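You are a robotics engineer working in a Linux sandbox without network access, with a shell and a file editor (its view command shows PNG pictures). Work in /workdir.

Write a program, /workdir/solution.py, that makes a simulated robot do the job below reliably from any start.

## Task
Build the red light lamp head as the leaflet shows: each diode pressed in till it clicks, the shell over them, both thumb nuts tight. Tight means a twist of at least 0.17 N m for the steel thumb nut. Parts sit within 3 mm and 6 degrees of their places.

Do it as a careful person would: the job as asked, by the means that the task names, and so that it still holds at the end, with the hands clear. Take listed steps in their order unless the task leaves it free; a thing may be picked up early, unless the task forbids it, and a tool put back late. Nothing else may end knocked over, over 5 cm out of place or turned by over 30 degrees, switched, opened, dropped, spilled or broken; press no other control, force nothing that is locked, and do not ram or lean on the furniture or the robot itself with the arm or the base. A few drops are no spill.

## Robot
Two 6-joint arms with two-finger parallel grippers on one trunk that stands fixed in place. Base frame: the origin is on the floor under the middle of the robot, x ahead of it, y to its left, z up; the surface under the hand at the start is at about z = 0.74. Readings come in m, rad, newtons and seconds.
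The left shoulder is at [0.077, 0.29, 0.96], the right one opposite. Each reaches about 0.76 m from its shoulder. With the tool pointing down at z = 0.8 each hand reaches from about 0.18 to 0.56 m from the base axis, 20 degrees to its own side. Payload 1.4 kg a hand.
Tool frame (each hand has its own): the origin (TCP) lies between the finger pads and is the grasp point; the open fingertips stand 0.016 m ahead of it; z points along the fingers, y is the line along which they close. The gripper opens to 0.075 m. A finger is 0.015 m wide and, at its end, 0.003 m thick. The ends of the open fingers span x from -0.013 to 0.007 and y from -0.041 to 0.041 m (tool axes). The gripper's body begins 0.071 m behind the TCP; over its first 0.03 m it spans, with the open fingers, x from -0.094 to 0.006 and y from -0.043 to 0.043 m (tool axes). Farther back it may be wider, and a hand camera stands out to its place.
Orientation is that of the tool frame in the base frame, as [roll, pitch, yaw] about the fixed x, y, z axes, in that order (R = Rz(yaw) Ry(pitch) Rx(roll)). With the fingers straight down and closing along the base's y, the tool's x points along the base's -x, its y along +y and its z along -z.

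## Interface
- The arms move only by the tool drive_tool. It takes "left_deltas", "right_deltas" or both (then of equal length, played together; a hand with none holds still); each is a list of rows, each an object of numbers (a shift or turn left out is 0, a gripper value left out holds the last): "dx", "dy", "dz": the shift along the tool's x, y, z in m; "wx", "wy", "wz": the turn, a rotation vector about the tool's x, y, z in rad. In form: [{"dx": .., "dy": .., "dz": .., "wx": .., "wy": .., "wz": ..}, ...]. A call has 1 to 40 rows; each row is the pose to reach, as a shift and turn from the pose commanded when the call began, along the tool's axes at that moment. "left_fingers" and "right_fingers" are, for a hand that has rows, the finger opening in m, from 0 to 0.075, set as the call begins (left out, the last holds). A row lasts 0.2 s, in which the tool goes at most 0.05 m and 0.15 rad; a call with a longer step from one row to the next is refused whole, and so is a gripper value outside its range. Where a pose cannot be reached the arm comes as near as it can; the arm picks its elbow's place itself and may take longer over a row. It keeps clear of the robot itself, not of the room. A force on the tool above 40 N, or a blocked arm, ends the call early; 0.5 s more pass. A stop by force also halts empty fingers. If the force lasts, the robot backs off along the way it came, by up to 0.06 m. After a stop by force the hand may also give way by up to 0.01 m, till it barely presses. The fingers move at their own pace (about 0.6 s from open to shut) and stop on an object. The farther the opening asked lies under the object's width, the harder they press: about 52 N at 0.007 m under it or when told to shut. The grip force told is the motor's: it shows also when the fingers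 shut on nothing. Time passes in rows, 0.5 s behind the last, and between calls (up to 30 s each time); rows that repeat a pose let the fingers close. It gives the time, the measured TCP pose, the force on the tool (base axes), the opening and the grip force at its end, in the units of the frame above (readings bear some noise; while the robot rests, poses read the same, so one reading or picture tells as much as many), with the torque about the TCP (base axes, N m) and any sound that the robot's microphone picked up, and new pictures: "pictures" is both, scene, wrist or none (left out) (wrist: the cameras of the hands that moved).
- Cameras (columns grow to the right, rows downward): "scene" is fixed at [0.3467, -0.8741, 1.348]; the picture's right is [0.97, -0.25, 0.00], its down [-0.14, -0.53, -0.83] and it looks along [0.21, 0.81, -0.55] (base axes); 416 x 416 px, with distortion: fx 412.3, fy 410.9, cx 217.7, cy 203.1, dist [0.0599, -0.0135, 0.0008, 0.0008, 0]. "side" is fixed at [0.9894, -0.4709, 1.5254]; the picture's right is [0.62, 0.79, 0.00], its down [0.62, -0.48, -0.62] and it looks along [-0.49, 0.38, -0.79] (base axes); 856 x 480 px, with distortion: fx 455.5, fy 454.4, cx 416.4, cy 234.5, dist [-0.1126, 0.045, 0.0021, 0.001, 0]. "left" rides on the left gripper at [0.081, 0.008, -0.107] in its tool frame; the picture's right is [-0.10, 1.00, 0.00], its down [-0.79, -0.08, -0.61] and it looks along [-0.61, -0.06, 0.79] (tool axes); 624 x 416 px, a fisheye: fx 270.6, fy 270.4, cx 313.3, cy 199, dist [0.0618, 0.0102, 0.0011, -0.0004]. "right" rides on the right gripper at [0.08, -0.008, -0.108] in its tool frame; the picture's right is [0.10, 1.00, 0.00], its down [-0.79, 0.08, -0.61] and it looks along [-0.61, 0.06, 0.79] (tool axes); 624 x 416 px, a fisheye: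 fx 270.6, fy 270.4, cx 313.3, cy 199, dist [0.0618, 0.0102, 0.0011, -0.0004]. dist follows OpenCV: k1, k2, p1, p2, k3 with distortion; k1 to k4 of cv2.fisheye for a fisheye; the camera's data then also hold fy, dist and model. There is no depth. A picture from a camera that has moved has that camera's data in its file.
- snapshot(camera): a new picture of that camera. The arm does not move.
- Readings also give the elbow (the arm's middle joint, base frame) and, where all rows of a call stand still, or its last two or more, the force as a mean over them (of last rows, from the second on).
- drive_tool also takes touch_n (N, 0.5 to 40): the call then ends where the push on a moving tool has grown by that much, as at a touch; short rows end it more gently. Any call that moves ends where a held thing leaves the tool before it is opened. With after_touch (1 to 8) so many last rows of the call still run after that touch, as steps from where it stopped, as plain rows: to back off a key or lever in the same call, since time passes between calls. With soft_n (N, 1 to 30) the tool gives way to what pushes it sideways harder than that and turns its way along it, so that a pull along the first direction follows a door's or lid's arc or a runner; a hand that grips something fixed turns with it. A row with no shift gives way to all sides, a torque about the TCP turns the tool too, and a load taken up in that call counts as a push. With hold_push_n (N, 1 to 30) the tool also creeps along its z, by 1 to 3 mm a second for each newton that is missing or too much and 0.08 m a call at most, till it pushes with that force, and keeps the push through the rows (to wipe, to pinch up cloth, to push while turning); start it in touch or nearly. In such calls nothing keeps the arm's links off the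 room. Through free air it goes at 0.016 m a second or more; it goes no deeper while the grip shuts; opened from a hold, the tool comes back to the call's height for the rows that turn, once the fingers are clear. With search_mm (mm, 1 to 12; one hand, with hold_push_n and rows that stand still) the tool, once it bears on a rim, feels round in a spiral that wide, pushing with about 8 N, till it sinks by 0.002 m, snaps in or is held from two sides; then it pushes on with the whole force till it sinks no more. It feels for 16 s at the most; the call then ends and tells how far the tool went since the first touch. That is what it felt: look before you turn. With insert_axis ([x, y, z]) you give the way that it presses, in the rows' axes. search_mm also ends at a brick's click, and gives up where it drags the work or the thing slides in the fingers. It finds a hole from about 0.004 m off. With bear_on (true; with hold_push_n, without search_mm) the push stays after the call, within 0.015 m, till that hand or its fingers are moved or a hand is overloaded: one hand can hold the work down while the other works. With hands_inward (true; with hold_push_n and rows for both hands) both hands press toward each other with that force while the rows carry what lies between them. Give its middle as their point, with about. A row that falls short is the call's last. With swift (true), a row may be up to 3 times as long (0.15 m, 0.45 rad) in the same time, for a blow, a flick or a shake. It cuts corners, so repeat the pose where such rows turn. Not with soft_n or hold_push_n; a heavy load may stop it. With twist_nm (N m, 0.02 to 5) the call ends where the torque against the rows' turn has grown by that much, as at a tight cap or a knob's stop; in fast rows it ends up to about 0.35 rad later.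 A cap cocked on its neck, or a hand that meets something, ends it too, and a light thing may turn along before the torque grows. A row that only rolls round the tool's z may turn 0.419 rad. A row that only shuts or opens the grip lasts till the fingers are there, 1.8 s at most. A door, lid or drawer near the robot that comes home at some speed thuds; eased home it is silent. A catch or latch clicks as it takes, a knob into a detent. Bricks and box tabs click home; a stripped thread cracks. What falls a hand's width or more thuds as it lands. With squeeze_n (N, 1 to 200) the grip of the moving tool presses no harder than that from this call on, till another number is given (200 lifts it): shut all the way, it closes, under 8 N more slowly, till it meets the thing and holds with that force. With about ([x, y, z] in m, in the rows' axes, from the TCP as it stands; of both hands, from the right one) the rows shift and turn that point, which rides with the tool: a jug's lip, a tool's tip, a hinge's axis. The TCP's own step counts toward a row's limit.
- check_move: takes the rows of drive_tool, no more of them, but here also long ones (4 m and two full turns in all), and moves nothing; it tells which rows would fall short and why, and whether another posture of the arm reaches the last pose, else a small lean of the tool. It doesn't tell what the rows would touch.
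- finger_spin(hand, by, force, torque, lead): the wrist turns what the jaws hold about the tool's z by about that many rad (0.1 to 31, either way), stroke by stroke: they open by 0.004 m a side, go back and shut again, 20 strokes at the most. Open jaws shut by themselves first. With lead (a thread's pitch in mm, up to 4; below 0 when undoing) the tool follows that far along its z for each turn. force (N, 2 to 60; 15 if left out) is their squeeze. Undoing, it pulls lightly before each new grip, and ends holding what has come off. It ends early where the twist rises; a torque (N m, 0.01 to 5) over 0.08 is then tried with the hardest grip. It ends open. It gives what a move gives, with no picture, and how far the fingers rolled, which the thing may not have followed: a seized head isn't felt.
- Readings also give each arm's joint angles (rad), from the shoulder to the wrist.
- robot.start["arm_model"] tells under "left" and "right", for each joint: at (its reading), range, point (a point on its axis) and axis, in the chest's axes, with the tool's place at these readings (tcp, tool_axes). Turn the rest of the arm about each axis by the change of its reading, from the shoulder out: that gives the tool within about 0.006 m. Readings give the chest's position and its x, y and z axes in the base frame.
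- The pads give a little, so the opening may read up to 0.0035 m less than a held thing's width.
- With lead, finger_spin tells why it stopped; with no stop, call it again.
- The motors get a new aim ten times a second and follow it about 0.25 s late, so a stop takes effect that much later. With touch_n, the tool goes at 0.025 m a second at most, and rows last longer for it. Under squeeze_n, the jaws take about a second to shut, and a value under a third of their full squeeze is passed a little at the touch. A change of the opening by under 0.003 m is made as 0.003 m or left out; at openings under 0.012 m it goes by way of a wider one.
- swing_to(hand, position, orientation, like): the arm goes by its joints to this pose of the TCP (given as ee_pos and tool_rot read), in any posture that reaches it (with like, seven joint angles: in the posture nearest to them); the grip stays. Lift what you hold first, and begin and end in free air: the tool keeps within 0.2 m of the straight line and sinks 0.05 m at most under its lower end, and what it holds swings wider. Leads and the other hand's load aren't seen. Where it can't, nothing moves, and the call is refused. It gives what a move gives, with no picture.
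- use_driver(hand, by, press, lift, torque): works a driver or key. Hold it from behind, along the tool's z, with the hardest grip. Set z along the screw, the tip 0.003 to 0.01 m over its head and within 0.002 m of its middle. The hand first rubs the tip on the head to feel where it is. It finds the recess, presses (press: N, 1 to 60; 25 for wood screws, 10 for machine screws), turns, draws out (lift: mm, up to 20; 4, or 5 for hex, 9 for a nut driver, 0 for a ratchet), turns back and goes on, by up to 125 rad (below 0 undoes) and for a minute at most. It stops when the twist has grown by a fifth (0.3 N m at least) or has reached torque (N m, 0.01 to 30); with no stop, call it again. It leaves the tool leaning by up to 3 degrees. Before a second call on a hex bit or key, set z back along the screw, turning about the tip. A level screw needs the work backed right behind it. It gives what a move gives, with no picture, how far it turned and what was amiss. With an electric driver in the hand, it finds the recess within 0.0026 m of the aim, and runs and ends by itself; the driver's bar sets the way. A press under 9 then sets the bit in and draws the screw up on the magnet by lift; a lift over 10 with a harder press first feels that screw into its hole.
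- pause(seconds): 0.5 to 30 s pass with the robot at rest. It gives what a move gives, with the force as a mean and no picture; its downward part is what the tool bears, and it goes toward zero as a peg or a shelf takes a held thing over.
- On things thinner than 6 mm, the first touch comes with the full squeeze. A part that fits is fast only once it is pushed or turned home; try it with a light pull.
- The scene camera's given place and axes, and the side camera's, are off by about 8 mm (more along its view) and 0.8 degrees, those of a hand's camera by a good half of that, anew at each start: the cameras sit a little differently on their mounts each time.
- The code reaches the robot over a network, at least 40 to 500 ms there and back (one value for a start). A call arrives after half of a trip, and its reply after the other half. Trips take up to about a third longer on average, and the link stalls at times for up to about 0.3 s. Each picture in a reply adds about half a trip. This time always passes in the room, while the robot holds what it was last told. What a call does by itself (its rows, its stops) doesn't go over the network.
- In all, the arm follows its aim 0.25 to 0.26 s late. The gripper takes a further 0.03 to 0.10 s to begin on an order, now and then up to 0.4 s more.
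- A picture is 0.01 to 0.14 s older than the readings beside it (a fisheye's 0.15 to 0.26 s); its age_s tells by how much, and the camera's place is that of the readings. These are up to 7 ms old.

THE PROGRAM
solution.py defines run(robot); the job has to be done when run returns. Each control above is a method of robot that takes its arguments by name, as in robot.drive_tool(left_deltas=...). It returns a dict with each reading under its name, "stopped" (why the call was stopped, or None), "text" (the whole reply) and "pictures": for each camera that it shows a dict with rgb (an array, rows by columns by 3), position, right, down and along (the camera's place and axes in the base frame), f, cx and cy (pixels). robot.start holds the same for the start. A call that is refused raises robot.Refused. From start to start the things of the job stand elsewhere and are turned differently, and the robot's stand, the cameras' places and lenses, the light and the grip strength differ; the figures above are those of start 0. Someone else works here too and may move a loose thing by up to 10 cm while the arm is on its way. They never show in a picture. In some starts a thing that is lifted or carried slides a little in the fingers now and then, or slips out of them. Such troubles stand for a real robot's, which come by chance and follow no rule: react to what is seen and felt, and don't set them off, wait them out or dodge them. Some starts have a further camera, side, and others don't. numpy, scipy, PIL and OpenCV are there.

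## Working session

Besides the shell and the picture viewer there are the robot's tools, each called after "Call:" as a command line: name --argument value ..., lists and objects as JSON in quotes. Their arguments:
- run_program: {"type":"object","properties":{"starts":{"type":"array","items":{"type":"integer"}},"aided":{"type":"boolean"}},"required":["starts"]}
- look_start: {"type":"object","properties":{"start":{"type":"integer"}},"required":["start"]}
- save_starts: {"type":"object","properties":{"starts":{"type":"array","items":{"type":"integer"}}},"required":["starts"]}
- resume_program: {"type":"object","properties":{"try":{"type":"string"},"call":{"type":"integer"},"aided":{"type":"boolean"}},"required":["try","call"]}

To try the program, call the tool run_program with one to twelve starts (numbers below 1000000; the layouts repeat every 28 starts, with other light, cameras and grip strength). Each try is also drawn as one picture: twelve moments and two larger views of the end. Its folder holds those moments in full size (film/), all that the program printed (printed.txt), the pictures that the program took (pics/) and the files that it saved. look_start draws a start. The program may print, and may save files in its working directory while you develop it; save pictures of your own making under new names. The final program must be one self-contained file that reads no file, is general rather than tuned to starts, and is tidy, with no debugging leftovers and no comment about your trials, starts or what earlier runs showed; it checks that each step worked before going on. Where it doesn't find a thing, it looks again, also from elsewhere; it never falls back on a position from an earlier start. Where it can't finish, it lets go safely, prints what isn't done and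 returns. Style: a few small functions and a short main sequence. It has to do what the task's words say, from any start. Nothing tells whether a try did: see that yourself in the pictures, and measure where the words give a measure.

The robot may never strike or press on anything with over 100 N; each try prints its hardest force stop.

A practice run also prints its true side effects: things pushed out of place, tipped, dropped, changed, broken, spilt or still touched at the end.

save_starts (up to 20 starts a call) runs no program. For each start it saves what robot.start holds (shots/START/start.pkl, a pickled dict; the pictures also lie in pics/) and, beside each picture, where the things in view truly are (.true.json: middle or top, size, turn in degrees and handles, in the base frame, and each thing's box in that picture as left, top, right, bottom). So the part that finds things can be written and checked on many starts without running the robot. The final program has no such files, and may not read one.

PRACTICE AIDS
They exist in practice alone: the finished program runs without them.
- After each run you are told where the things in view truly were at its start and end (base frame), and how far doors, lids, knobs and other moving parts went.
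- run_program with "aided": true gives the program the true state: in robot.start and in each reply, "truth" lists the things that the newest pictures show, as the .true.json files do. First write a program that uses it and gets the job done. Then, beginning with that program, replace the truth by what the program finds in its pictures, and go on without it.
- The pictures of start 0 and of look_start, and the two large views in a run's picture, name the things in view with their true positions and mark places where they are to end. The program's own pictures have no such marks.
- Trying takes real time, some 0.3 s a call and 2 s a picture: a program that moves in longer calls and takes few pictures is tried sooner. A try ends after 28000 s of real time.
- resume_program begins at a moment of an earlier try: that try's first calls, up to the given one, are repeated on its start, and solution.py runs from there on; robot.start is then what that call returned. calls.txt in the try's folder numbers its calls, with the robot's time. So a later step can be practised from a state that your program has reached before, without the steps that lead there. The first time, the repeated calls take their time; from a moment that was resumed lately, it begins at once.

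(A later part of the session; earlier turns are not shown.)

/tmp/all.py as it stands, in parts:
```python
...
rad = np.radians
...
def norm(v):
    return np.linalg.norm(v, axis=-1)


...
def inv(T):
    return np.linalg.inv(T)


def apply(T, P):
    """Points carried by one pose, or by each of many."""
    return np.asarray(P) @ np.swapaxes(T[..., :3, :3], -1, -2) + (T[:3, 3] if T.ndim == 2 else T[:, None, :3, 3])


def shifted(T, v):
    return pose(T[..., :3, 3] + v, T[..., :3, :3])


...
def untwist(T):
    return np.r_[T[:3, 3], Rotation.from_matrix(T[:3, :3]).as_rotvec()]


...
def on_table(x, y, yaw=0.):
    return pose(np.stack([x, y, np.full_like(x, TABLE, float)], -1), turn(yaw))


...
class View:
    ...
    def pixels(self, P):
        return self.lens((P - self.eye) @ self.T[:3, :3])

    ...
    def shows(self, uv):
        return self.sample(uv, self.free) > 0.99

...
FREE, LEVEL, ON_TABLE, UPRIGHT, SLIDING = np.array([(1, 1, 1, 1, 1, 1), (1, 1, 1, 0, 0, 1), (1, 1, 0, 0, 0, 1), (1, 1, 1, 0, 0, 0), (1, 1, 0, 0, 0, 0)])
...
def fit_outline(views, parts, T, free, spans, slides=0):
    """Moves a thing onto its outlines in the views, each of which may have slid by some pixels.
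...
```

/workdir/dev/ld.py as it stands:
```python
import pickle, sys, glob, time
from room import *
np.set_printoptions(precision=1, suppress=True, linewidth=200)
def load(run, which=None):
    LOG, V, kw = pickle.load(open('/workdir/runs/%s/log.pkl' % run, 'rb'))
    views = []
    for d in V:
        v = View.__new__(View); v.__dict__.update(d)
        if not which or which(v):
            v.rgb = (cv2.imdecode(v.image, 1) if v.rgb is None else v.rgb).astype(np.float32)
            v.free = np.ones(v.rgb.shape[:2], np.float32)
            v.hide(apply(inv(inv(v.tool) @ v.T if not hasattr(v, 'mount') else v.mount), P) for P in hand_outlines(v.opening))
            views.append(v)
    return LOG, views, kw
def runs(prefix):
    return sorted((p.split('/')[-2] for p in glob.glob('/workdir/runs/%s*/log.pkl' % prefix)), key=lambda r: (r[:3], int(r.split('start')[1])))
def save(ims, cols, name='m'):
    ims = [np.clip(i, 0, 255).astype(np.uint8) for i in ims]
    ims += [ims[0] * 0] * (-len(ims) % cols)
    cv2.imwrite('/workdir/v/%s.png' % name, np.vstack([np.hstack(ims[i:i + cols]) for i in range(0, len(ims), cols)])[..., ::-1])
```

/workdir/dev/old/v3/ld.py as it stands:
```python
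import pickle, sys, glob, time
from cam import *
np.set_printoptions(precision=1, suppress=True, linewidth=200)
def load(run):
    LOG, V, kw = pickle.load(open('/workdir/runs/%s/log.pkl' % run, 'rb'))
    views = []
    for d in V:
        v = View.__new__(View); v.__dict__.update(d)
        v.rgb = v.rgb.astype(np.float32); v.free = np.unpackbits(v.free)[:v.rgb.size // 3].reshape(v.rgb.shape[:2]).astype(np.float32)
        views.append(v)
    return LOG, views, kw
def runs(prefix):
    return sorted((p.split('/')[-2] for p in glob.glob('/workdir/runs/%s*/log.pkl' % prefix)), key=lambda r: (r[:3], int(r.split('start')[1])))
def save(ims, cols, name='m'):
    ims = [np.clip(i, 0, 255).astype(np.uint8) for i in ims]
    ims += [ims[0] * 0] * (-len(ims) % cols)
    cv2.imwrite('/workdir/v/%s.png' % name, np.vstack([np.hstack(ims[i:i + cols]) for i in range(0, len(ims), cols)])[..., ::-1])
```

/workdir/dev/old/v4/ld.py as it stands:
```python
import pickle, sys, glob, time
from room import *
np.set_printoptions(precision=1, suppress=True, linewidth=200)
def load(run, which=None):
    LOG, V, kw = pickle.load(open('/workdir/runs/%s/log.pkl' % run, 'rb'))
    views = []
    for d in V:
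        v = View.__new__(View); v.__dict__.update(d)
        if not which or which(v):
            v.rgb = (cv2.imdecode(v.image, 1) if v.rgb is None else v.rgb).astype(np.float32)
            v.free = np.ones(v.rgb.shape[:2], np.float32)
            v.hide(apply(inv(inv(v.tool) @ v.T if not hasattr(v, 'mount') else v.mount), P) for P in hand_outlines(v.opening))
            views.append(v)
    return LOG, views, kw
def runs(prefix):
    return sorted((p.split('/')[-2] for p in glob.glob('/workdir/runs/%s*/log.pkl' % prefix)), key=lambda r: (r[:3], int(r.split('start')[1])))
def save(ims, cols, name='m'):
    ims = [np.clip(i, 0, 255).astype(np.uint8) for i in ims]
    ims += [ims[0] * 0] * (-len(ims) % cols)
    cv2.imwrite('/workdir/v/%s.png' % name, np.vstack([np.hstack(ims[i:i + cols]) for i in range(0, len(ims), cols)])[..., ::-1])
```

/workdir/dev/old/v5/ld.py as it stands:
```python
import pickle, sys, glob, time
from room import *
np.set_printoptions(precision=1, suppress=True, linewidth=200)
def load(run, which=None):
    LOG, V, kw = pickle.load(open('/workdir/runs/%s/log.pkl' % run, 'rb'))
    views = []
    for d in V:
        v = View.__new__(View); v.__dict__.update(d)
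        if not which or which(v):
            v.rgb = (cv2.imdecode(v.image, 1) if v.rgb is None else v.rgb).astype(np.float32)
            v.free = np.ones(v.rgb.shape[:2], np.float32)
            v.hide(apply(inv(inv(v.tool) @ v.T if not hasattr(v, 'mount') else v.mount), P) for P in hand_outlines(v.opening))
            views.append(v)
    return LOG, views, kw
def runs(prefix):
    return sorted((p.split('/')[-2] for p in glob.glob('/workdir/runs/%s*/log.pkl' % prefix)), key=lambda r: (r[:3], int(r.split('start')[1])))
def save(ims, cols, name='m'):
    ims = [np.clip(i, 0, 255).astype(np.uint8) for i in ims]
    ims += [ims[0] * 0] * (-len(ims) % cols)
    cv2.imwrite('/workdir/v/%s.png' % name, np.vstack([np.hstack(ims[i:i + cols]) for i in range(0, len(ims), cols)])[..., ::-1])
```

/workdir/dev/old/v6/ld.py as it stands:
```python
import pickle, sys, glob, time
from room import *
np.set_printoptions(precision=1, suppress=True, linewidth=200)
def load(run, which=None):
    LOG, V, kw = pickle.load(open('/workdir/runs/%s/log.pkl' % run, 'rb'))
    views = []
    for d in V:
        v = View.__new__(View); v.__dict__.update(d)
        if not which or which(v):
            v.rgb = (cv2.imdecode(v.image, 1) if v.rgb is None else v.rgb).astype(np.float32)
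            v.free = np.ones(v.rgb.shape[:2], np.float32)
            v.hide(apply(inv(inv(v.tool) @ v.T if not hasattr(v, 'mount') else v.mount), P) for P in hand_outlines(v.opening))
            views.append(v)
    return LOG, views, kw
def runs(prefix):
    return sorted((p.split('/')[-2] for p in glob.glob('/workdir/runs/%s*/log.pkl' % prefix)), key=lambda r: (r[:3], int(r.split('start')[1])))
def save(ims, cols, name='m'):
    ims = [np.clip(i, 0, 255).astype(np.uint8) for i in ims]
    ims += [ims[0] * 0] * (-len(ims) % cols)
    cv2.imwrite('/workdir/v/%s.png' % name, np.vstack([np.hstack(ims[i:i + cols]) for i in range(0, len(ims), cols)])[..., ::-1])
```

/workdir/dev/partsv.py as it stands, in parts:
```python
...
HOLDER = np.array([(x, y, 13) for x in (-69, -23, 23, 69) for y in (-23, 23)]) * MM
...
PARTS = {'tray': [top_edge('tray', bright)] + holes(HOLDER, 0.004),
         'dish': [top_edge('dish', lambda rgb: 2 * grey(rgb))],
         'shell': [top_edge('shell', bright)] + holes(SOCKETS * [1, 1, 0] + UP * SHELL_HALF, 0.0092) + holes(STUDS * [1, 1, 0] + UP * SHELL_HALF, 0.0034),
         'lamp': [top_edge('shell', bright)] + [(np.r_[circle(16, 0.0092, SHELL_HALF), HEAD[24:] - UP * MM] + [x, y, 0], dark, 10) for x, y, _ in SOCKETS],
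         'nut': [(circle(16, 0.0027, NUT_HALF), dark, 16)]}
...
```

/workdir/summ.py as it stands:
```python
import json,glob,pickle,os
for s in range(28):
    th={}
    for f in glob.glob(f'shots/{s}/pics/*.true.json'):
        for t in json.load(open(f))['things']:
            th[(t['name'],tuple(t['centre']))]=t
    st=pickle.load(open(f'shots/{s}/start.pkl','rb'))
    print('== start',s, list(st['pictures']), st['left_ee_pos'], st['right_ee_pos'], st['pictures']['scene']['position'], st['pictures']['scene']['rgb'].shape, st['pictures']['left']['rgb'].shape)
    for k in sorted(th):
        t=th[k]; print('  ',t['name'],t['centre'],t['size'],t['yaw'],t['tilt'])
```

View /workdir/v/m.png

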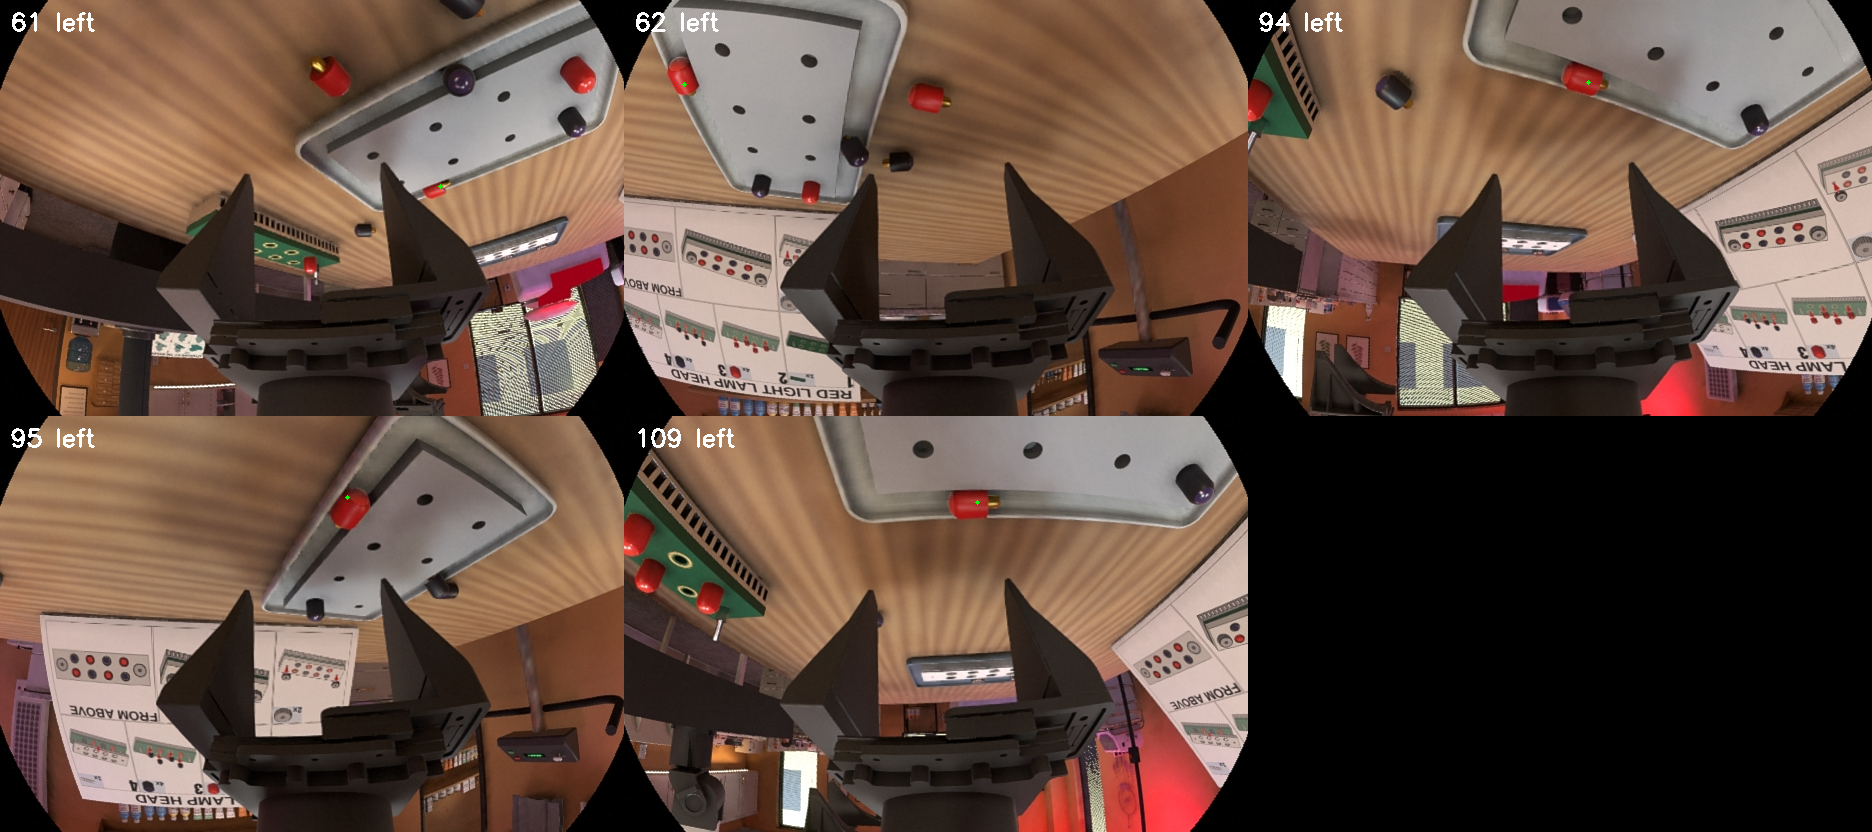

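```bash
cd /workdir/dev; cat model.py sinkv.py; python3 ../summ.py | head -60
```

```text
from room import *

# ---------------------------------------------------------------- the arms' geometry and its calibration

def read_pose(reply, side):
    return pose(reply[side + '_ee_pos'], Rotation.from_euler('xyz', reply[side + '_tool_rot']).as_matrix())


class Chain:
    """Forward and inverse kinematics of one arm."""
    UPPER, FORE, WRIST, REACH_OUT = 0.264, np.array([0.245, 0.06]), 0.074, 0.02
    TOOL = np.array([0.044, 0, 0.1662])
    FLIP = np.diag([-1., 1, -1])

    def __init__(self, start, side):
        model = start['arm_model'][side]
        self.sign = 1 if side == 'left' else -1
        self.range = np.delete(np.array(model['range']), 2, 0)
        self.base = np.array(start['chest position']) + np.array(model['point'][0]) * [1, 1, 0]

    def frames(self, q):
        """Points on the joints' axes, the axes, and the tool's pose."""
        s = self.sign
        R1 = rot([0, 0, -s * q[0]])
        shoulder = self.base + R1[:, 0] * self.REACH_OUT
        elbow = shoulder + R1 @ [np.sin(q[1]), 0, np.cos(q[1])] * self.UPPER
        wrist = elbow + R1 @ rot([0, q[1] + q[2] - np.pi / 2, 0]) @ [self.FORE[0], 0, self.FORE[1]]
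        R4 = R1 @ rot([0, q[1] + q[2] + q[3] - np.pi, 0])
        hub = wrist - R4[:, 2] * self.WRIST
        R6 = R4 @ rot([s * (q[4] - np.pi / 2), 0, 0]) @ rot([0, 0, s * q[5]]) @ self.FLIP
        points = np.array([self.base, shoulder, elbow, wrist, hub, hub])
        axes = np.array([-s * UP, R1[:, 1], R1[:, 1], R1[:, 1], s * R4[:, 0], -s * R6[:, 2]])
        return points, axes, pose(hub + R6 @ self.TOOL, R6)

    def fk(self, q):
        return self.frames(q)[2]

    def solve(self, T):
        """Joint angles for poses (..., 4, 4), and how far the elbow stays from straight (negative: out of reach)."""
        s, R = self.sign, T[..., :3, :3]
        hub = T[..., :3, 3] - R @ self.TOOL - self.base
        yaw = np.arctan2(hub[..., 1], hub[..., 0])
        c, n = np.cos(yaw)[..., None], np.sin(yaw)[..., None]
        M = R @ self.FLIP
        M0, M1, M2 = c * M[..., 0, :] + n * M[..., 1, :], c * M[..., 1, :] - n * M[..., 0, :], M[..., 2, :]
        pitch = np.arctan2(M0[..., 2], M2[..., 2])
        swing, roll = -np.arcsin(np.clip(M1[..., 2], -1, 1)), np.arctan2(M1[..., 0], M1[..., 1])
        x = np.hypot(hub[..., 0], hub[..., 1]) - self.REACH_OUT + self.WRIST * np.sin(pitch)
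        z = hub[..., 2] + self.WRIST * np.cos(pitch)
        fore = np.hypot(*self.FORE)
        cos = (x * x + z * z - self.UPPER ** 2 - fore ** 2) / (2 * self.UPPER * fore)
        bend = np.arccos(np.clip(cos, -1, 1))
        q2 = np.arctan2(x, z) - np.arctan2(fore * np.sin(bend), self.UPPER + fore * np.cos(bend))
        q3 = bend + np.arctan2(self.FORE[1], self.FORE[0])
        q = np.stack([-s * yaw, q2, q3, pitch + np.pi - q2 - q3, np.pi / 2 + s * swing, s * roll], -1)
        return q, np.where(cos < 1, bend - 0.2, 1 - cos - 0.2)


def finger_outline(opening):
    """Points on the outline of the fingertips as their own camera sees it, with the outline's direction and side."""
    corners = np.array([[6.5, 7, -8], [6.5, 2.7, 16], [6.5, 0, 16], [-4.7, 0, 16], [-22.9, 0.3, -4]]) / 1000 + [0, opening / 2, 0]
    rows = [((a + t * (b - a)) * [1, s, 1], unit(b - a) * [1, s, 1], s) for s in (-1, 1)
            for a, b, n in zip(corners, corners[1:], (8, 2, 5, 6)) for t in np.linspace(0.2, 0.8, n)]
    return [np.array(column) for column in zip(*rows)]


def find_fingers(views, mount, opening):
    """Points of the fingers' outline, the pixels where they show, and the outline's normals there."""
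    view, grey = views[0], np.percentile([v.rgb.mean(-1) for v in views], 70, axis=0).astype(np.float32)
    P, along, side = finger_outline(opening)

    def outline(shift):
        Q = apply(inv(mount @ pose(shift)), P)
        uv = view.lens(Q)
        return uv, unit(view.lens(Q + 1e-4 * along @ mount[:3, :3]) - uv) @ [[0, 1], [-1, 0]] * side[:, None]

    slides, best = np.stack(np.meshgrid(np.arange(-26, 27), np.arange(-26, 27)), -1).reshape(-1, 1, 2), (-np.inf, None)
    for depth in np.arange(-0.015, 0.0151, 0.003):
        uv, normal = outline([0, 0, depth])
        score = (view.sample(uv + slides + 1.5 * normal, grey) - view.sample(uv + slides - 1.2 * normal, grey)).sum(1)
        best = max(best, (score.max(), [*(-slides[score.argmax(), 0] * 0.148 / view.f), depth]))
    shift, offsets = best[1], np.arange(-3, 3.1, 0.25)
    for _ in range(3):
        uv, normal = outline(shift)
        lines = cv2.GaussianBlur(view.sample(uv[:, None] + offsets[:, None] * normal[:, None], grey), (0, 1), 2)
        found = uv + normal * (offsets[0] + 0.25 * (peak(lines[:, 2:] - lines[:, :-2]) + 1))[:, None]
        shift = gauss_newton(lambda x: np.sum((outline(x)[0] - found) * normal, 1), shift, 3, 0.4)[0]
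    return P, found, normal


class ArmModel:
    """Where the fingers and the camera truly are for given joint readings.

    Its unknowns x: the joints' zeros (6), the camera's seat (6), the joints' give (4), the shoulder's place and lean (5).
    """
    MASSES = np.array([1.47, 0.98, 0.47, 0.4, 0.7])
    GUESS = np.r_[np.zeros(12), 0.0006, 0.0016, 0.007, 0.012, np.zeros(5)]
    SPREAD = np.r_[[0.03] * 6, [0.004] * 3, [0.006] * 3, 0.0003, 0.0004, 0.0015, 0.003, 0.012, 0.004, 0.005, 0.006, 0.012]
    PLAY = np.array([0.0016, 0.0004, 0, 0, 0.0004, 0])

    def __init__(self, start, side):
        self.chain, self.x, self.lens = Chain(start, side), self.GUESS.copy(), View(start['pictures'][side])
        self.nominal_mount = inv(read_pose(start, side)) @ self.lens.T
        self.fingers, self.sightings = None, []

    def load(self, q):
        """The torque of the arm's weight at joints 2 to 5."""
        P, A, T = self.chain.frames(q)
        centres = np.r_[(P[1:4] + P[2:5]) / 2, P[4:5], apply(T, [[-0.035, 0, -0.09]])]
        return np.array([9.81 * self.MASSES[j - 1:] @ (centres[j - 1:] - P[j]) @ np.cross(A[j], UP) for j in range(1, 5)])

    def bend(self, load, x):
        return x[:6] + np.r_[0, x[12:16] * load, 0]

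    def shoulder(self, x):
        return pose(self.chain.base) @ twist(np.r_[x[16:21], 0]) @ pose(-self.chain.base)

    def tool(self, q):
        return self.shoulder(self.x) @ self.chain.fk(q + self.bend(self.load(q), self.x))

    def mount(self, x=None):
        return self.nominal_mount @ twist((self.x if x is None else x)[6:12])

    def joints(self, T):
        """The joint readings at which the tool truly is at T."""
        q = self.chain.solve(inv(self.shoulder(self.x)) @ T)[0]
        return q - self.bend(self.load(q - self.x[:6]), self.x)

    def room(self, T):
        """How far poses (..., 4, 4) stay from the joints' limits; negative where they are out of reach."""
        q, stretch = self.chain.solve(inv(self.shoulder(self.x)) @ T)
        q = q - self.x[:6]
        return np.minimum(stretch - self.x[2], np.minimum(q - self.chain.range[:, 0], self.chain.range[:, 1] - q).min(-1))

    def doubt(self, T):
        """How little the model is to be trusted at poses near full stretch, where the shoulder's error bends the elbow much."""
        return np.maximum(abs(self.chain.solve(inv(self.shoulder(self.x)) @ T)[0] - self.chain.solve(T)[0])[..., 2] - 0.13, 0)

    def sighting(self, q, seen, weight, place):
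        """What the calibration needs of the sink's pose in the camera's frame, as seen at joint readings q."""
        axes = self.chain.frames(q)
        camera = axes[2] @ self.nominal_mount @ seen
        play = np.vstack([camera[:3, :3].T @ np.cross(axes[1], camera[:3, 3] - axes[0]).T, camera[:3, :3].T @ axes[1].T])
        spread = np.linalg.inv(weight.T @ weight) * 3 + play @ play.T * 0.0007 ** 2 + np.diag([0.0002] * 3 + [0.001] * 3) ** 2
        return q, self.load(q), inv(seen), np.linalg.inv(np.linalg.cholesky(spread)), place

    def misses(self, x, places):
        mount, back = self.mount(x), inv(self.shoulder(x))
        rows = [W @ untwist(unseen @ inv(self.chain.fk(q + self.bend(load, x)) @ mount) @ back @ places[k]) for q, load, unseen, W, k in self.sightings]
        if self.fingers:
            P, uv, normal = self.fingers
            rows.append(np.sum((self.lens.lens(apply(inv(mount), P)) - uv) * normal, 1) / 0.4)
        return np.concatenate(rows + [(x - self.GUESS) / self.SPREAD])


def calibrate(models, places):
    """Fits the arms' errors and the places where the sink stood to all sightings of it."""
    n = len(ArmModel.GUESS)
    first = np.ravel([[S[0, 3], S[1, 3], yaw_of(S)] for S in places])
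    stands = lambda x: on_table(*x[n * len(models):].reshape(-1, 3).T)
    misses = lambda x: np.concatenate([m.misses(x[n * k:n * k + n], stands(x)) for k, m in enumerate(models)] + [x[n * len(models):] - first])
    x = gauss_newton(misses, np.concatenate([m.x for m in models] + [first]), 3, 3)[0]
    for k, m in enumerate(models):
        m.x = x[n * k:n * k + n]
    return list(stands(x))
from cam import *

# ---------------------------------------------------------------- the heat sink in pictures

BOARD_TOP, BOARD_THICK, BOARD_HALF = 0.0275, 0.008, np.array([0.095, 0.028])
SOCKETS = np.array([[(i - 1.5) * 0.033, (j - 0.5) * 0.027, BOARD_TOP] for i in range(4) for j in range(2)])


def ring_score(image, step):
    x = np.arange(-round(0.011 / step), round(0.011 / step) + 1) * step
    r = np.hypot(*np.meshgrid(x, x))
    band = lambda mid: np.exp(-((r - mid) / 0.001) ** 2) / np.exp(-((r - mid) / 0.001) ** 2).sum()
    return cv2.filter2D(image[..., 0] - image[..., 2], -1, band(0.007) - 0.6 * band(0.0098) - 0.4 * band(0.0043))


def greenness(rgb):
    return (rgb[..., 1] - rgb[..., 0]) / (rgb[..., 1] + rgb[..., 0] + 20)


def green(rgb):
    return np.clip((greenness(rgb) + 0.03) * 10, 0, 1) * (rgb[..., 1] > rgb[..., 2])


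def match_sink(view, S):
    """Slides and turns the board's pattern over the picture; gives the best place near S."""
    step, best = 0.001, (-np.inf, S)
    image, seen = view.map(plane(S, BOARD_TOP, (0.135, 0.075), step))
    green = np.where(seen, np.clip((greenness(image) + 0.06) * 12, -1, 1), 0).astype(np.float32)
    rings = np.clip(cv2.dilate(ring_score(image, step), np.ones((3, 3))) / 40, 0, 1).astype(np.float32)
    X, Y = np.meshgrid(np.arange(-105, 106) * step, np.arange(-45, 46) * step)
    for R in turn(rad(np.arange(-8, 9, 2))):
        u, v = X * R[0, 0] + Y * R[1, 0], X * R[0, 1] + Y * R[1, 1]
        board = ((abs(u) < BOARD_HALF[0]) & (abs(v) < BOARD_HALF[1])).astype(np.float32)
        score = cv2.matchTemplate(green, board / board.sum(), cv2.TM_CCORR)
        for x, y, _ in np.round(SOCKETS @ R.T / step).astype(int):
            score += rings[45 + y:106 + y, 105 + x:166 + x] / 12
        y, x = np.unravel_index(score.argmax(), score.shape)
        if score[y, x] > best[0]:
            best = score[y, x], S @ pose([(x - 30) * step, (y - 30) * step, 0], R)
    return best[1]


def sink_marks(view, S, empty, span):
    """Model points of rings and board edges, the pixels where they show, and the pixel directions they fix."""
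    step = 0.0005
    score, n = ring_score(view.map(plane(S, BOARD_TOP, (0.07, 0.035), step))[0], step), round(span / step)
    marks = []
    for c in SOCKETS[empty]:
        x0, y0 = np.round((c[:2] + [0.07, 0.035]) / step).astype(int)
        patch = score[y0 - n:y0 + n + 1, x0 - n:x0 + n + 1]
        y, x = np.unravel_index(patch.argmax(), patch.shape)
        if not (0 < x < 2 * n and 0 < y < 2 * n):
            continue
        at = np.array([(x0 - n + peak(patch[y])) * step - 0.07, (y0 - n + peak(patch[:, x])) * step - 0.035, BOARD_TOP])
        rgb = view.sample(view.pixels(apply(S, at + [circle(24, 0.007), circle(24, 0.0098)])))
        gold = rgb[..., 0] - rgb[..., 2]
        lead = gold[0] - gold[1]
        if np.median(lead) > 15 and lead.min() > 0.35 * np.median(lead):
            marks += [(c, view.pixels(apply(S, at)), d, 0.15) for d in np.eye(2)]
    eye, offsets = apply(inv(S), view.eye), np.arange(-span - 0.002, span + 0.00201, 0.00025)
    for axis, sign in ((0, 1), (0, -1), (1, 1), (1, -1)):
        out, along = sign * np.eye(3)[axis], np.eye(3)[1 - axis]
        beyond = sign * eye[axis] - BOARD_HALF[axis]
        if abs(beyond) < 0.01:
            continue
        base = out * BOARD_HALF[axis] + UP * (BOARD_TOP - BOARD_THICK * (beyond > 0))
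        points = base + np.linspace(-0.92, 0.92, (8, 24)[axis])[:, None] * along * BOARD_HALF[1 - axis]
        uv, tangent = view.pixels(apply(S, points)), view.pixels(apply(S, points + along * 0.001))
        normal = unit(tangent - uv) @ [[0, 1], [-1, 0]]
        normal *= np.sign(np.sum(normal * (view.pixels(apply(S, points + out * 0.001)) - uv), -1))[:, None]
        scale = view.f[0] / np.linalg.norm(points - eye, axis=1)
        lines = uv[:, None] + (scale[:, None] * offsets)[..., None] * normal[:, None]
        rgb = view.sample(lines)
        slope = cv2.GaussianBlur(rgb[..., 0], (0, 1), 1.5)
        slope = slope[:, 2:] - slope[:, :-2]
        k = peak(slope[:, 6:-6])
        for i, at in enumerate(k + 7):
            inner, outer = rgb[i, int(at) - 6], rgb[i, min(int(at) + 7, len(offsets) - 1)]
            if greenness(inner) > -0.03 and greenness(inner) - greenness(outer) > 0.1 and outer[0] - inner[0] > 20 and inner.sum() > 20:
                marks.append((points[i], uv[i] + normal[i] * scale[i] * (offsets[0] + at * 0.00025), normal[i], 0.6))
    return [np.array(m) for m in zip(*(mark for mark in marks if view.shows(mark[1][None])[0]))]


def track_sink(view, S, empty=slice(None), slack=(0.01, 0.01, 0.01, 0.03, 0.03, 0.03), rings=4):
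    """The sink's pose as this picture shows it, with the weight (root information) of that finding, or None."""
    S = match_sink(view, S)
    x = np.zeros(6)
    for span in (0.004, 0.002, 0.0015):
        marks = sink_marks(view, S @ twist(x), empty, span)
        if not marks or len(marks[0]) < 12:
            return None
        P, uv, normal, sigma = marks
        miss = lambda x: np.r_[np.sum((view.pixels(apply(S @ twist(x), P)) - uv) * normal, -1) / sigma, x / slack]
        x, left, J = gauss_newton(miss, x, 5, 2)
    good = abs(left[:-6]) < 3
    if good.sum() < 20 or good.mean() < 0.7 or np.sum(good & (sigma < 0.3)) < 2 * rings:
        return None
    J = J[:-6]
    return S @ twist(x), np.linalg.cholesky(J.T @ J + 1e-3 * np.eye(6)).TTraceback (most recent call last):
  File "/workdir/dev/../summ.py", line 7, in <module>
    st=pickle.load(open(f'shots/{s}/start.pkl','rb'))
                   ~~~~^^^^^^^^^^^^^^^^^^^^^^^^^^^^^
FileNotFoundError: [Errno 2] No such file or directory: 'shots/0/start.pkl'
```

```bash
cd /workdir/dev; cat > a23.py <<'E'
from ld import *
from partsv import *
import partsv; partsv.say=lambda *a:0
for run in sys.argv[1:]:
    LOG, V, kw = load(run, lambda v: v.tag[0]=='d' and v.tag[1].isdigit() and v.truth)
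    print(run, len(V), [np.round(x*1e3).astype(int).tolist() for x in kw['models']])
    rows=[]
    for v in V:
        t=[t for t in v.truth if 'tray' in t['name'] and t['centre'][1]>-.2]
        if not t: continue
        T0=on_table(*t[0]['centre'][:2], rad(t[0]['yaw']))
        if v.shows(v.pixels(apply(T0,HOLDER))).sum()<6 or norm(v.eye-T0[:3,3])>.3: continue
        best=max((fit_outline([v],PARTS['tray'],shifted(T0,[dx,dy,0]),ON_TABLE,(8,5,3,2))[:2] for dx in(-.012,0,.012) for dy in (-.012,0,.012)),key=lambda f:f[0])
        m,T,sl=fit_outline([v],PARTS['tray'],best[1],FREE,(4,3,2,1.5))
        if m>.55: rows.append((v.side,v.n,np.degrees(v.q).round(),round(m,2),(T-T0)[:3,3]*1e3,np.degrees(untwist(T@inv(T0))[3:])))
    for r in rows[::max(1,len(rows)//22)]: print(*r)
E
python3 a23.py 032_start5 032_start1 2>&1 | cut -c1-250
```

```text
032_start5 254 [[-9, 22, -10, 77, 3, -30, -1, -2, -7, -11, -2, -1, 0, 2, 6, 12, 5, 0, -1, 4, -14], [8, 6, -3, 10, -4, -21, -1, 2, 4, 3, 2, 2, 0, 1, 8, 14, -5, 0, 1, -1, -10]]
032_start1 127 [[-11, 9, -7, 26, 1, 26, -2, 2, -3, -7, 6, 2, 0, 1, 8, 13, 6, 2, 0, 2, -11], [9, 10, -2, -59, -7, -40, 6, 5, -6, -5, 1, 4, 0, 1, 7, 13, -6, -2, 3, 0, -14]]
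```

```bash
cd /workdir/dev; python3 - <<'E'
from ld import *
LOG, V, kw = load('032_start5', lambda v: v.n in (61,62))
for t in V[0].truth: print({k:t[k] for k in t if k!='box'})
E
(cd ..; python3 summ.py | head -64 | cut -c1-260)
```

```text
{'name': 'lamp heat sink', 'centre': [0.264, -0.039, 0.767], 'size': [0.19, 0.056, 0.054], 'yaw': 90.0, 'tilt': 0, 'foot_top_z': [0.74, 0.794]}
{'name': 'lamp shell', 'centre': [0.498, -0.381, 0.751], 'size': [0.19, 0.056, 0.014], 'yaw': 0.0, 'tilt': 0, 'foot_top_z': [0.744, 0.758]}
{'name': 'red diode', 'centre': [0.439, 0.091, 0.748], 'size': [0.016, 0.016, 0.025], 'yaw': -89.0, 'tilt': 90, 'foot_top_z': [0.74, 0.756]}
{'name': 'black diode', 'centre': [0.351, -0.1, 0.748], 'size': [0.016, 0.016, 0.025], 'yaw': 45.0, 'tilt': 90, 'foot_top_z': [0.737, 0.759]}
{'name': 'black diode', 'centre': [0.512, 0.091, 0.748], 'size': [0.016, 0.016, 0.025], 'yaw': 115.0, 'tilt': 90, 'foot_top_z': [0.74, 0.756]}
{'name': 'red diode', 'centre': [0.449, -0.054, 0.752], 'size': [0.016, 0.016, 0.025], 'yaw': 93.0, 'tilt': 90, 'foot_top_z': [0.743, 0.761]}
{'name': 'red diode', 'centre': [0.278, -0.088, 0.773], 'size': [0.016, 0.016, 0.025], 'yaw': 117.0, 'tilt': 1, 'foot_top_z': [0.76, 0.786]}
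{'name': 'black diode', 'centre': [0.495, 0.055, 0.756], 'size': [0.016, 0.016, 0.025], 'yaw': 23.0, 'tilt': 36, 'foot_top_z': [0.739, 0.772]}
{'name': 'black diode', 'centre': [0.564, -0.023, 0.759], 'size': [0.016, 0.016, 0.025], 'yaw': -90.0, 'tilt': 0, 'foot_top_z': [0.746, 0.771]}
{'name': 'red diode', 'centre': [0.564, 0.023, 0.759], 'size': [0.016, 0.016, 0.025], 'yaw': -90.0, 'tilt': 0, 'foot_top_z': [0.746, 0.771]}
{'name': 'steel thumb nut', 'centre': [0.498, -0.441, 0.751], 'size': [0.025, 0.024, 0.014], 'yaw': 64.0, 'tilt': 0, 'foot_top_z': [0.744, 0.758]}
{'name': 'steel thumb nut', 'centre': [0.572, -0.452, 0.751], 'size': [0.025, 0.024, 0.014], 'yaw': 119.0, 'tilt': 0, 'foot_top_z': [0.744, 0.758]}
{'name': 'diode tray', 'centre': [0.495, 0.0, 0.746], 'size': [0.13, 0.22, 0.013], 'yaw': -90.0, 'tilt': 0, 'foot_top_z': [0.74, 0.753]}
{'name': 'shell tray', 'centre': [0.498, -0.409, 0.746], 'size': [0.17, 0.23, 0.012], 'yaw': -90.0, 'tilt': 0, 'foot_top_z': [0.74, 0.752]}
{'name': 'leaflet', 'centre': [0.774, -0.117, 0.873], 'size': [0.42, 0.193, 0.265], 'yaw': -82.0, 'tilt': 0, 'foot_top_z': [0.74, 1.005]}
== start 0 ['scene', 'right', 'left', 'side'] [0.3128, 0.1172, 0.9669] [0.3025, -0.1419, 0.9667] [ 0.3467 -0.8741  1.348 ] (416, 416, 3) (416, 624, 3)
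   black diode [0.451, 0.103, 0.752] [0.016, 0.016, 0.025] -85.0 90
   black diode [0.468, -0.004, 0.756] [0.016, 0.016, 0.025] -147.0 91
   black diode [0.539, -0.003, 0.756] [0.016, 0.016, 0.025] 38.0 35
   black diode [0.614, 0.027, 0.759] [0.016, 0.016, 0.025] -90.0 0
   diode tray [0.545, 0.05, 0.746] [0.13, 0.22, 0.013] -90.0 0
   lamp heat sink [0.477, -0.133, 0.767] [0.19, 0.056, 0.054] 15.0 0
   lamp shell [0.55, -0.342, 0.751] [0.19, 0.056, 0.014] 0.0 0
   red diode [0.416, 0.026, 0.748] [0.016, 0.016, 0.025] -159.0 90
   red diode [0.46, 0.14, 0.748] [0.016, 0.016, 0.025] 74.0 90
   red diode [0.571, 0.13, 0.748] [0.016, 0.016, 0.025] -66.0 90
   red diode [0.614, 0.073, 0.759] [0.016, 0.016, 0.025] -90.0 0
   shell tray [0.55, -0.37, 0.746] [0.17, 0.23, 0.012] -90.0 0
   steel thumb nut [0.485, -0.262, 0.747] [0.025, 0.024, 0.014] -152.0 0
   steel thumb nut [0.587, -0.412, 0.751] [0.025, 0.024, 0.014] 17.0 0
== start 1 ['scene', 'right', 'left', 'side'] [0.316, 0.1098, 0.967] [0.3083, -0.1248, 0.9888] [ 0.1202 -0.9261  1.7121] (416, 416, 3) (416, 624, 3)
   black diode [0.509, 0.105, 0.755] [0.016, 0.016, 0.025] -121.0 38
   black diode [0.526, -0.004, 0.752] [0.016, 0.016, 0.025] -88.0 90
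   black diode [0.569, 0.103, 0.756] [0.016, 0.016, 0.025] -39.0 35
   black diode [0.614, 0.027, 0.759] [0.016, 0.016, 0.025] -90.0 0
   diode tray [0.545, 0.05, 0.746] [0.13, 0.22, 0.013] -90.0 0
   lamp heat sink [0.516, -0.133, 0.767] [0.19, 0.056, 0.054] -31.0 0
   lamp shell [0.547, -0.343, 0.751] [0.19, 0.056, 0.014] 1.0 0
   red diode [0.448, 0.102, 0.755] [0.016, 0.016, 0.025] 128.0 89
   red diode [0.473, -0.003, 0.756] [0.016, 0.016, 0.025] 177.0 34
   red diode [0.569, -0.002, 0.756] [0.016, 0.016, 0.025] -95.0 28
   red diode [0.614, 0.073, 0.759] [0.016, 0.016, 0.025] -90.0 0
   shell tray [0.548, -0.371, 0.746] [0.17, 0.23, 0.012] -89.0 0
   steel thumb nut [0.508, -0.417, 0.751] [0.025, 0.024, 0.014] -89.0 0
   steel thumb nut [0.588, -0.416, 0.751] [0.025, 0.024, 0.014] -89.0 0
== start 2 ['scene', 'right', 'left', 'side'] [0.2938, 0.1585, 1.0144] [0.3234, -0.087, 0.9667] [ 0.8169 -0.478   1.4663] (416, 416, 3) (416, 624, 3)
   black diode [0.395, 0.14, 0.756] [0.016, 0.016, 0.025] -48.0 28
   black diode [0.396, 0.19, 0.756] [0.016, 0.016, 0.025] -83.0 25
   black diode [0.44, 0.097, 0.752] [0.016, 0.016, 0.025] -92.0 90
   black diode [0.564, 0.127, 0.759] [0.016, 0.016, 0.025] -90.0 0
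   diode tray [0.495, 0.15, 0.746] [0.13, 0.22, 0.013] -90.0 0
   lamp heat sink [0.468, -0.046, 0.767] [0.19, 0.056, 0.054] 172.0 0
   lamp shell [0.5, -0.242, 0.751] [0.19, 0.056, 0.014] 0.0 0
   red diode [0.498, 0.203, 0.756] [0.016, 0.016, 0.025] -118.0 35
   red diode [0.501, 0.097, 0.756] [0.016, 0.016, 0.025] -147.0 31
   red diode [0.552, 0.24, 0.748] [0.016, 0.016, 0.025] -170.0 90
   red diode [0.564, 0.173, 0.759] [0.016, 0.016, 0.025] -90.0 0
   shell tray [0.5, -0.27, 0.746] [0.17, 0.23, 0.012] -90.0 0
   steel thumb nut [0.534, -0.15, 0.747] [0.025, 0.024, 0.014] 61.0 0
   steel thumb nut [0.54, -0.316, 0.751] [0.025, 0.024, 0.014] -90.0 0
== start 3 ['scene', 'right', 'left', 'side'] [0.3027, 0.2548, 0.9666] [0.2628, -0.0749, 0.9904] [ 0.1498 -0.9538  1.5787] (416, 416, 3) (416, 624, 3)
   black diode [0.307, 0.113, 0.748] [0.016, 0.016, 0.025] -126.0 90
   black diode [0.362, 0.208, 0.748] [0.016, 0.016, 0.025] 178.0 90
   black diode [0.533, 0.23, 0.748] [0.016, 0.016, 0.025] -72.0 90
   black diode [0.564, 0.127, 0.759] [0.016, 0.016, 0.025] -90.0 0
   diode tray [0.495, 0.15, 0.746] [0.13, 0.22, 0.013] -90.0 0
   lamp heat sink [0.465, -0.046, 0.767] [0.19, 0.056, 0.054] -134.0 0
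   lamp shell [0.494, -0.232, 0.751] [0.19, 0.056, 0.014] 6.0 0
   red diode [0.396, 0.17, 0.756] [0.016, 0.016, 0.025] 48.0 25
   red diode [0.462, 0.095, 0.755] [0.016, 0.016, 0.025] -68.0 37
   red diode [0.518, 0.127, 0.759] [0.016, 0.016, 0.025] -90.0 0
   red diode [0.564, 0.173, 0.759] [0.016, 0.016, 0.025] -90.0 0
   shell tray [0.497, -0.26, 0.746] [0.17, 0.23, 0.012] -84.0 0
   steel thumb nut [0.415, -0.303, 0.751] [0.025, 0.024, 0.014] 164.0 0
   steel thumb nut [0.568, -0.282, 0.751] [0.025, 0.024, 0.014] -164.0 0
== start 4 ['scene', 'right', 'left', 'side'] [0.2644, 0.4548, 0.9661] [0.3139, -0.1148, 0.9667] [ 0.1142 -0.902   1.7463] (416, 416, 3) (416, 624, 3)
   black diode [0.411, -0.003, 0.756] [0.016, 0.016, 0.025] 172.0 34
   black diode [0.472, 0.073, 0.759] [0.016, 0.016, 0.025] -90.0 0
   black diode [0.498, 0.14, 0.748] [0.016, 0.016, 0.025] 1.0 90Traceback (most recent call last):
  File "/workdir/summ.py", line 8, in <module>
    print('== start',s, list(st['pictures']), st['left_ee_pos'], st['right_ee_pos'], st['pictures']['scene']['position'], st['pictures']['scene']['rgb'].shape, st['pictures']['left']['rgb'].shape)
    ~~~~~^^^^^^^^^^^^^^^^^^^^^^^^^^^^^^^^^^^^^^^^^^^^^^^^^^^^^^^^^^^^^^^^^^^^^^^^^^^^^^^^^^^^^^^^^^^^^^^^^^^^^^^^^^^^^^^^^^^^^^^^^^^^^^^^^^^^^^^^^^^^^^^^^^^^^^^^^^^^^^^^^^^^^^^^^^^^^^^^^^^^^^^^^^^
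BrokenPipeError: [Errno 32] Broken pipe
```

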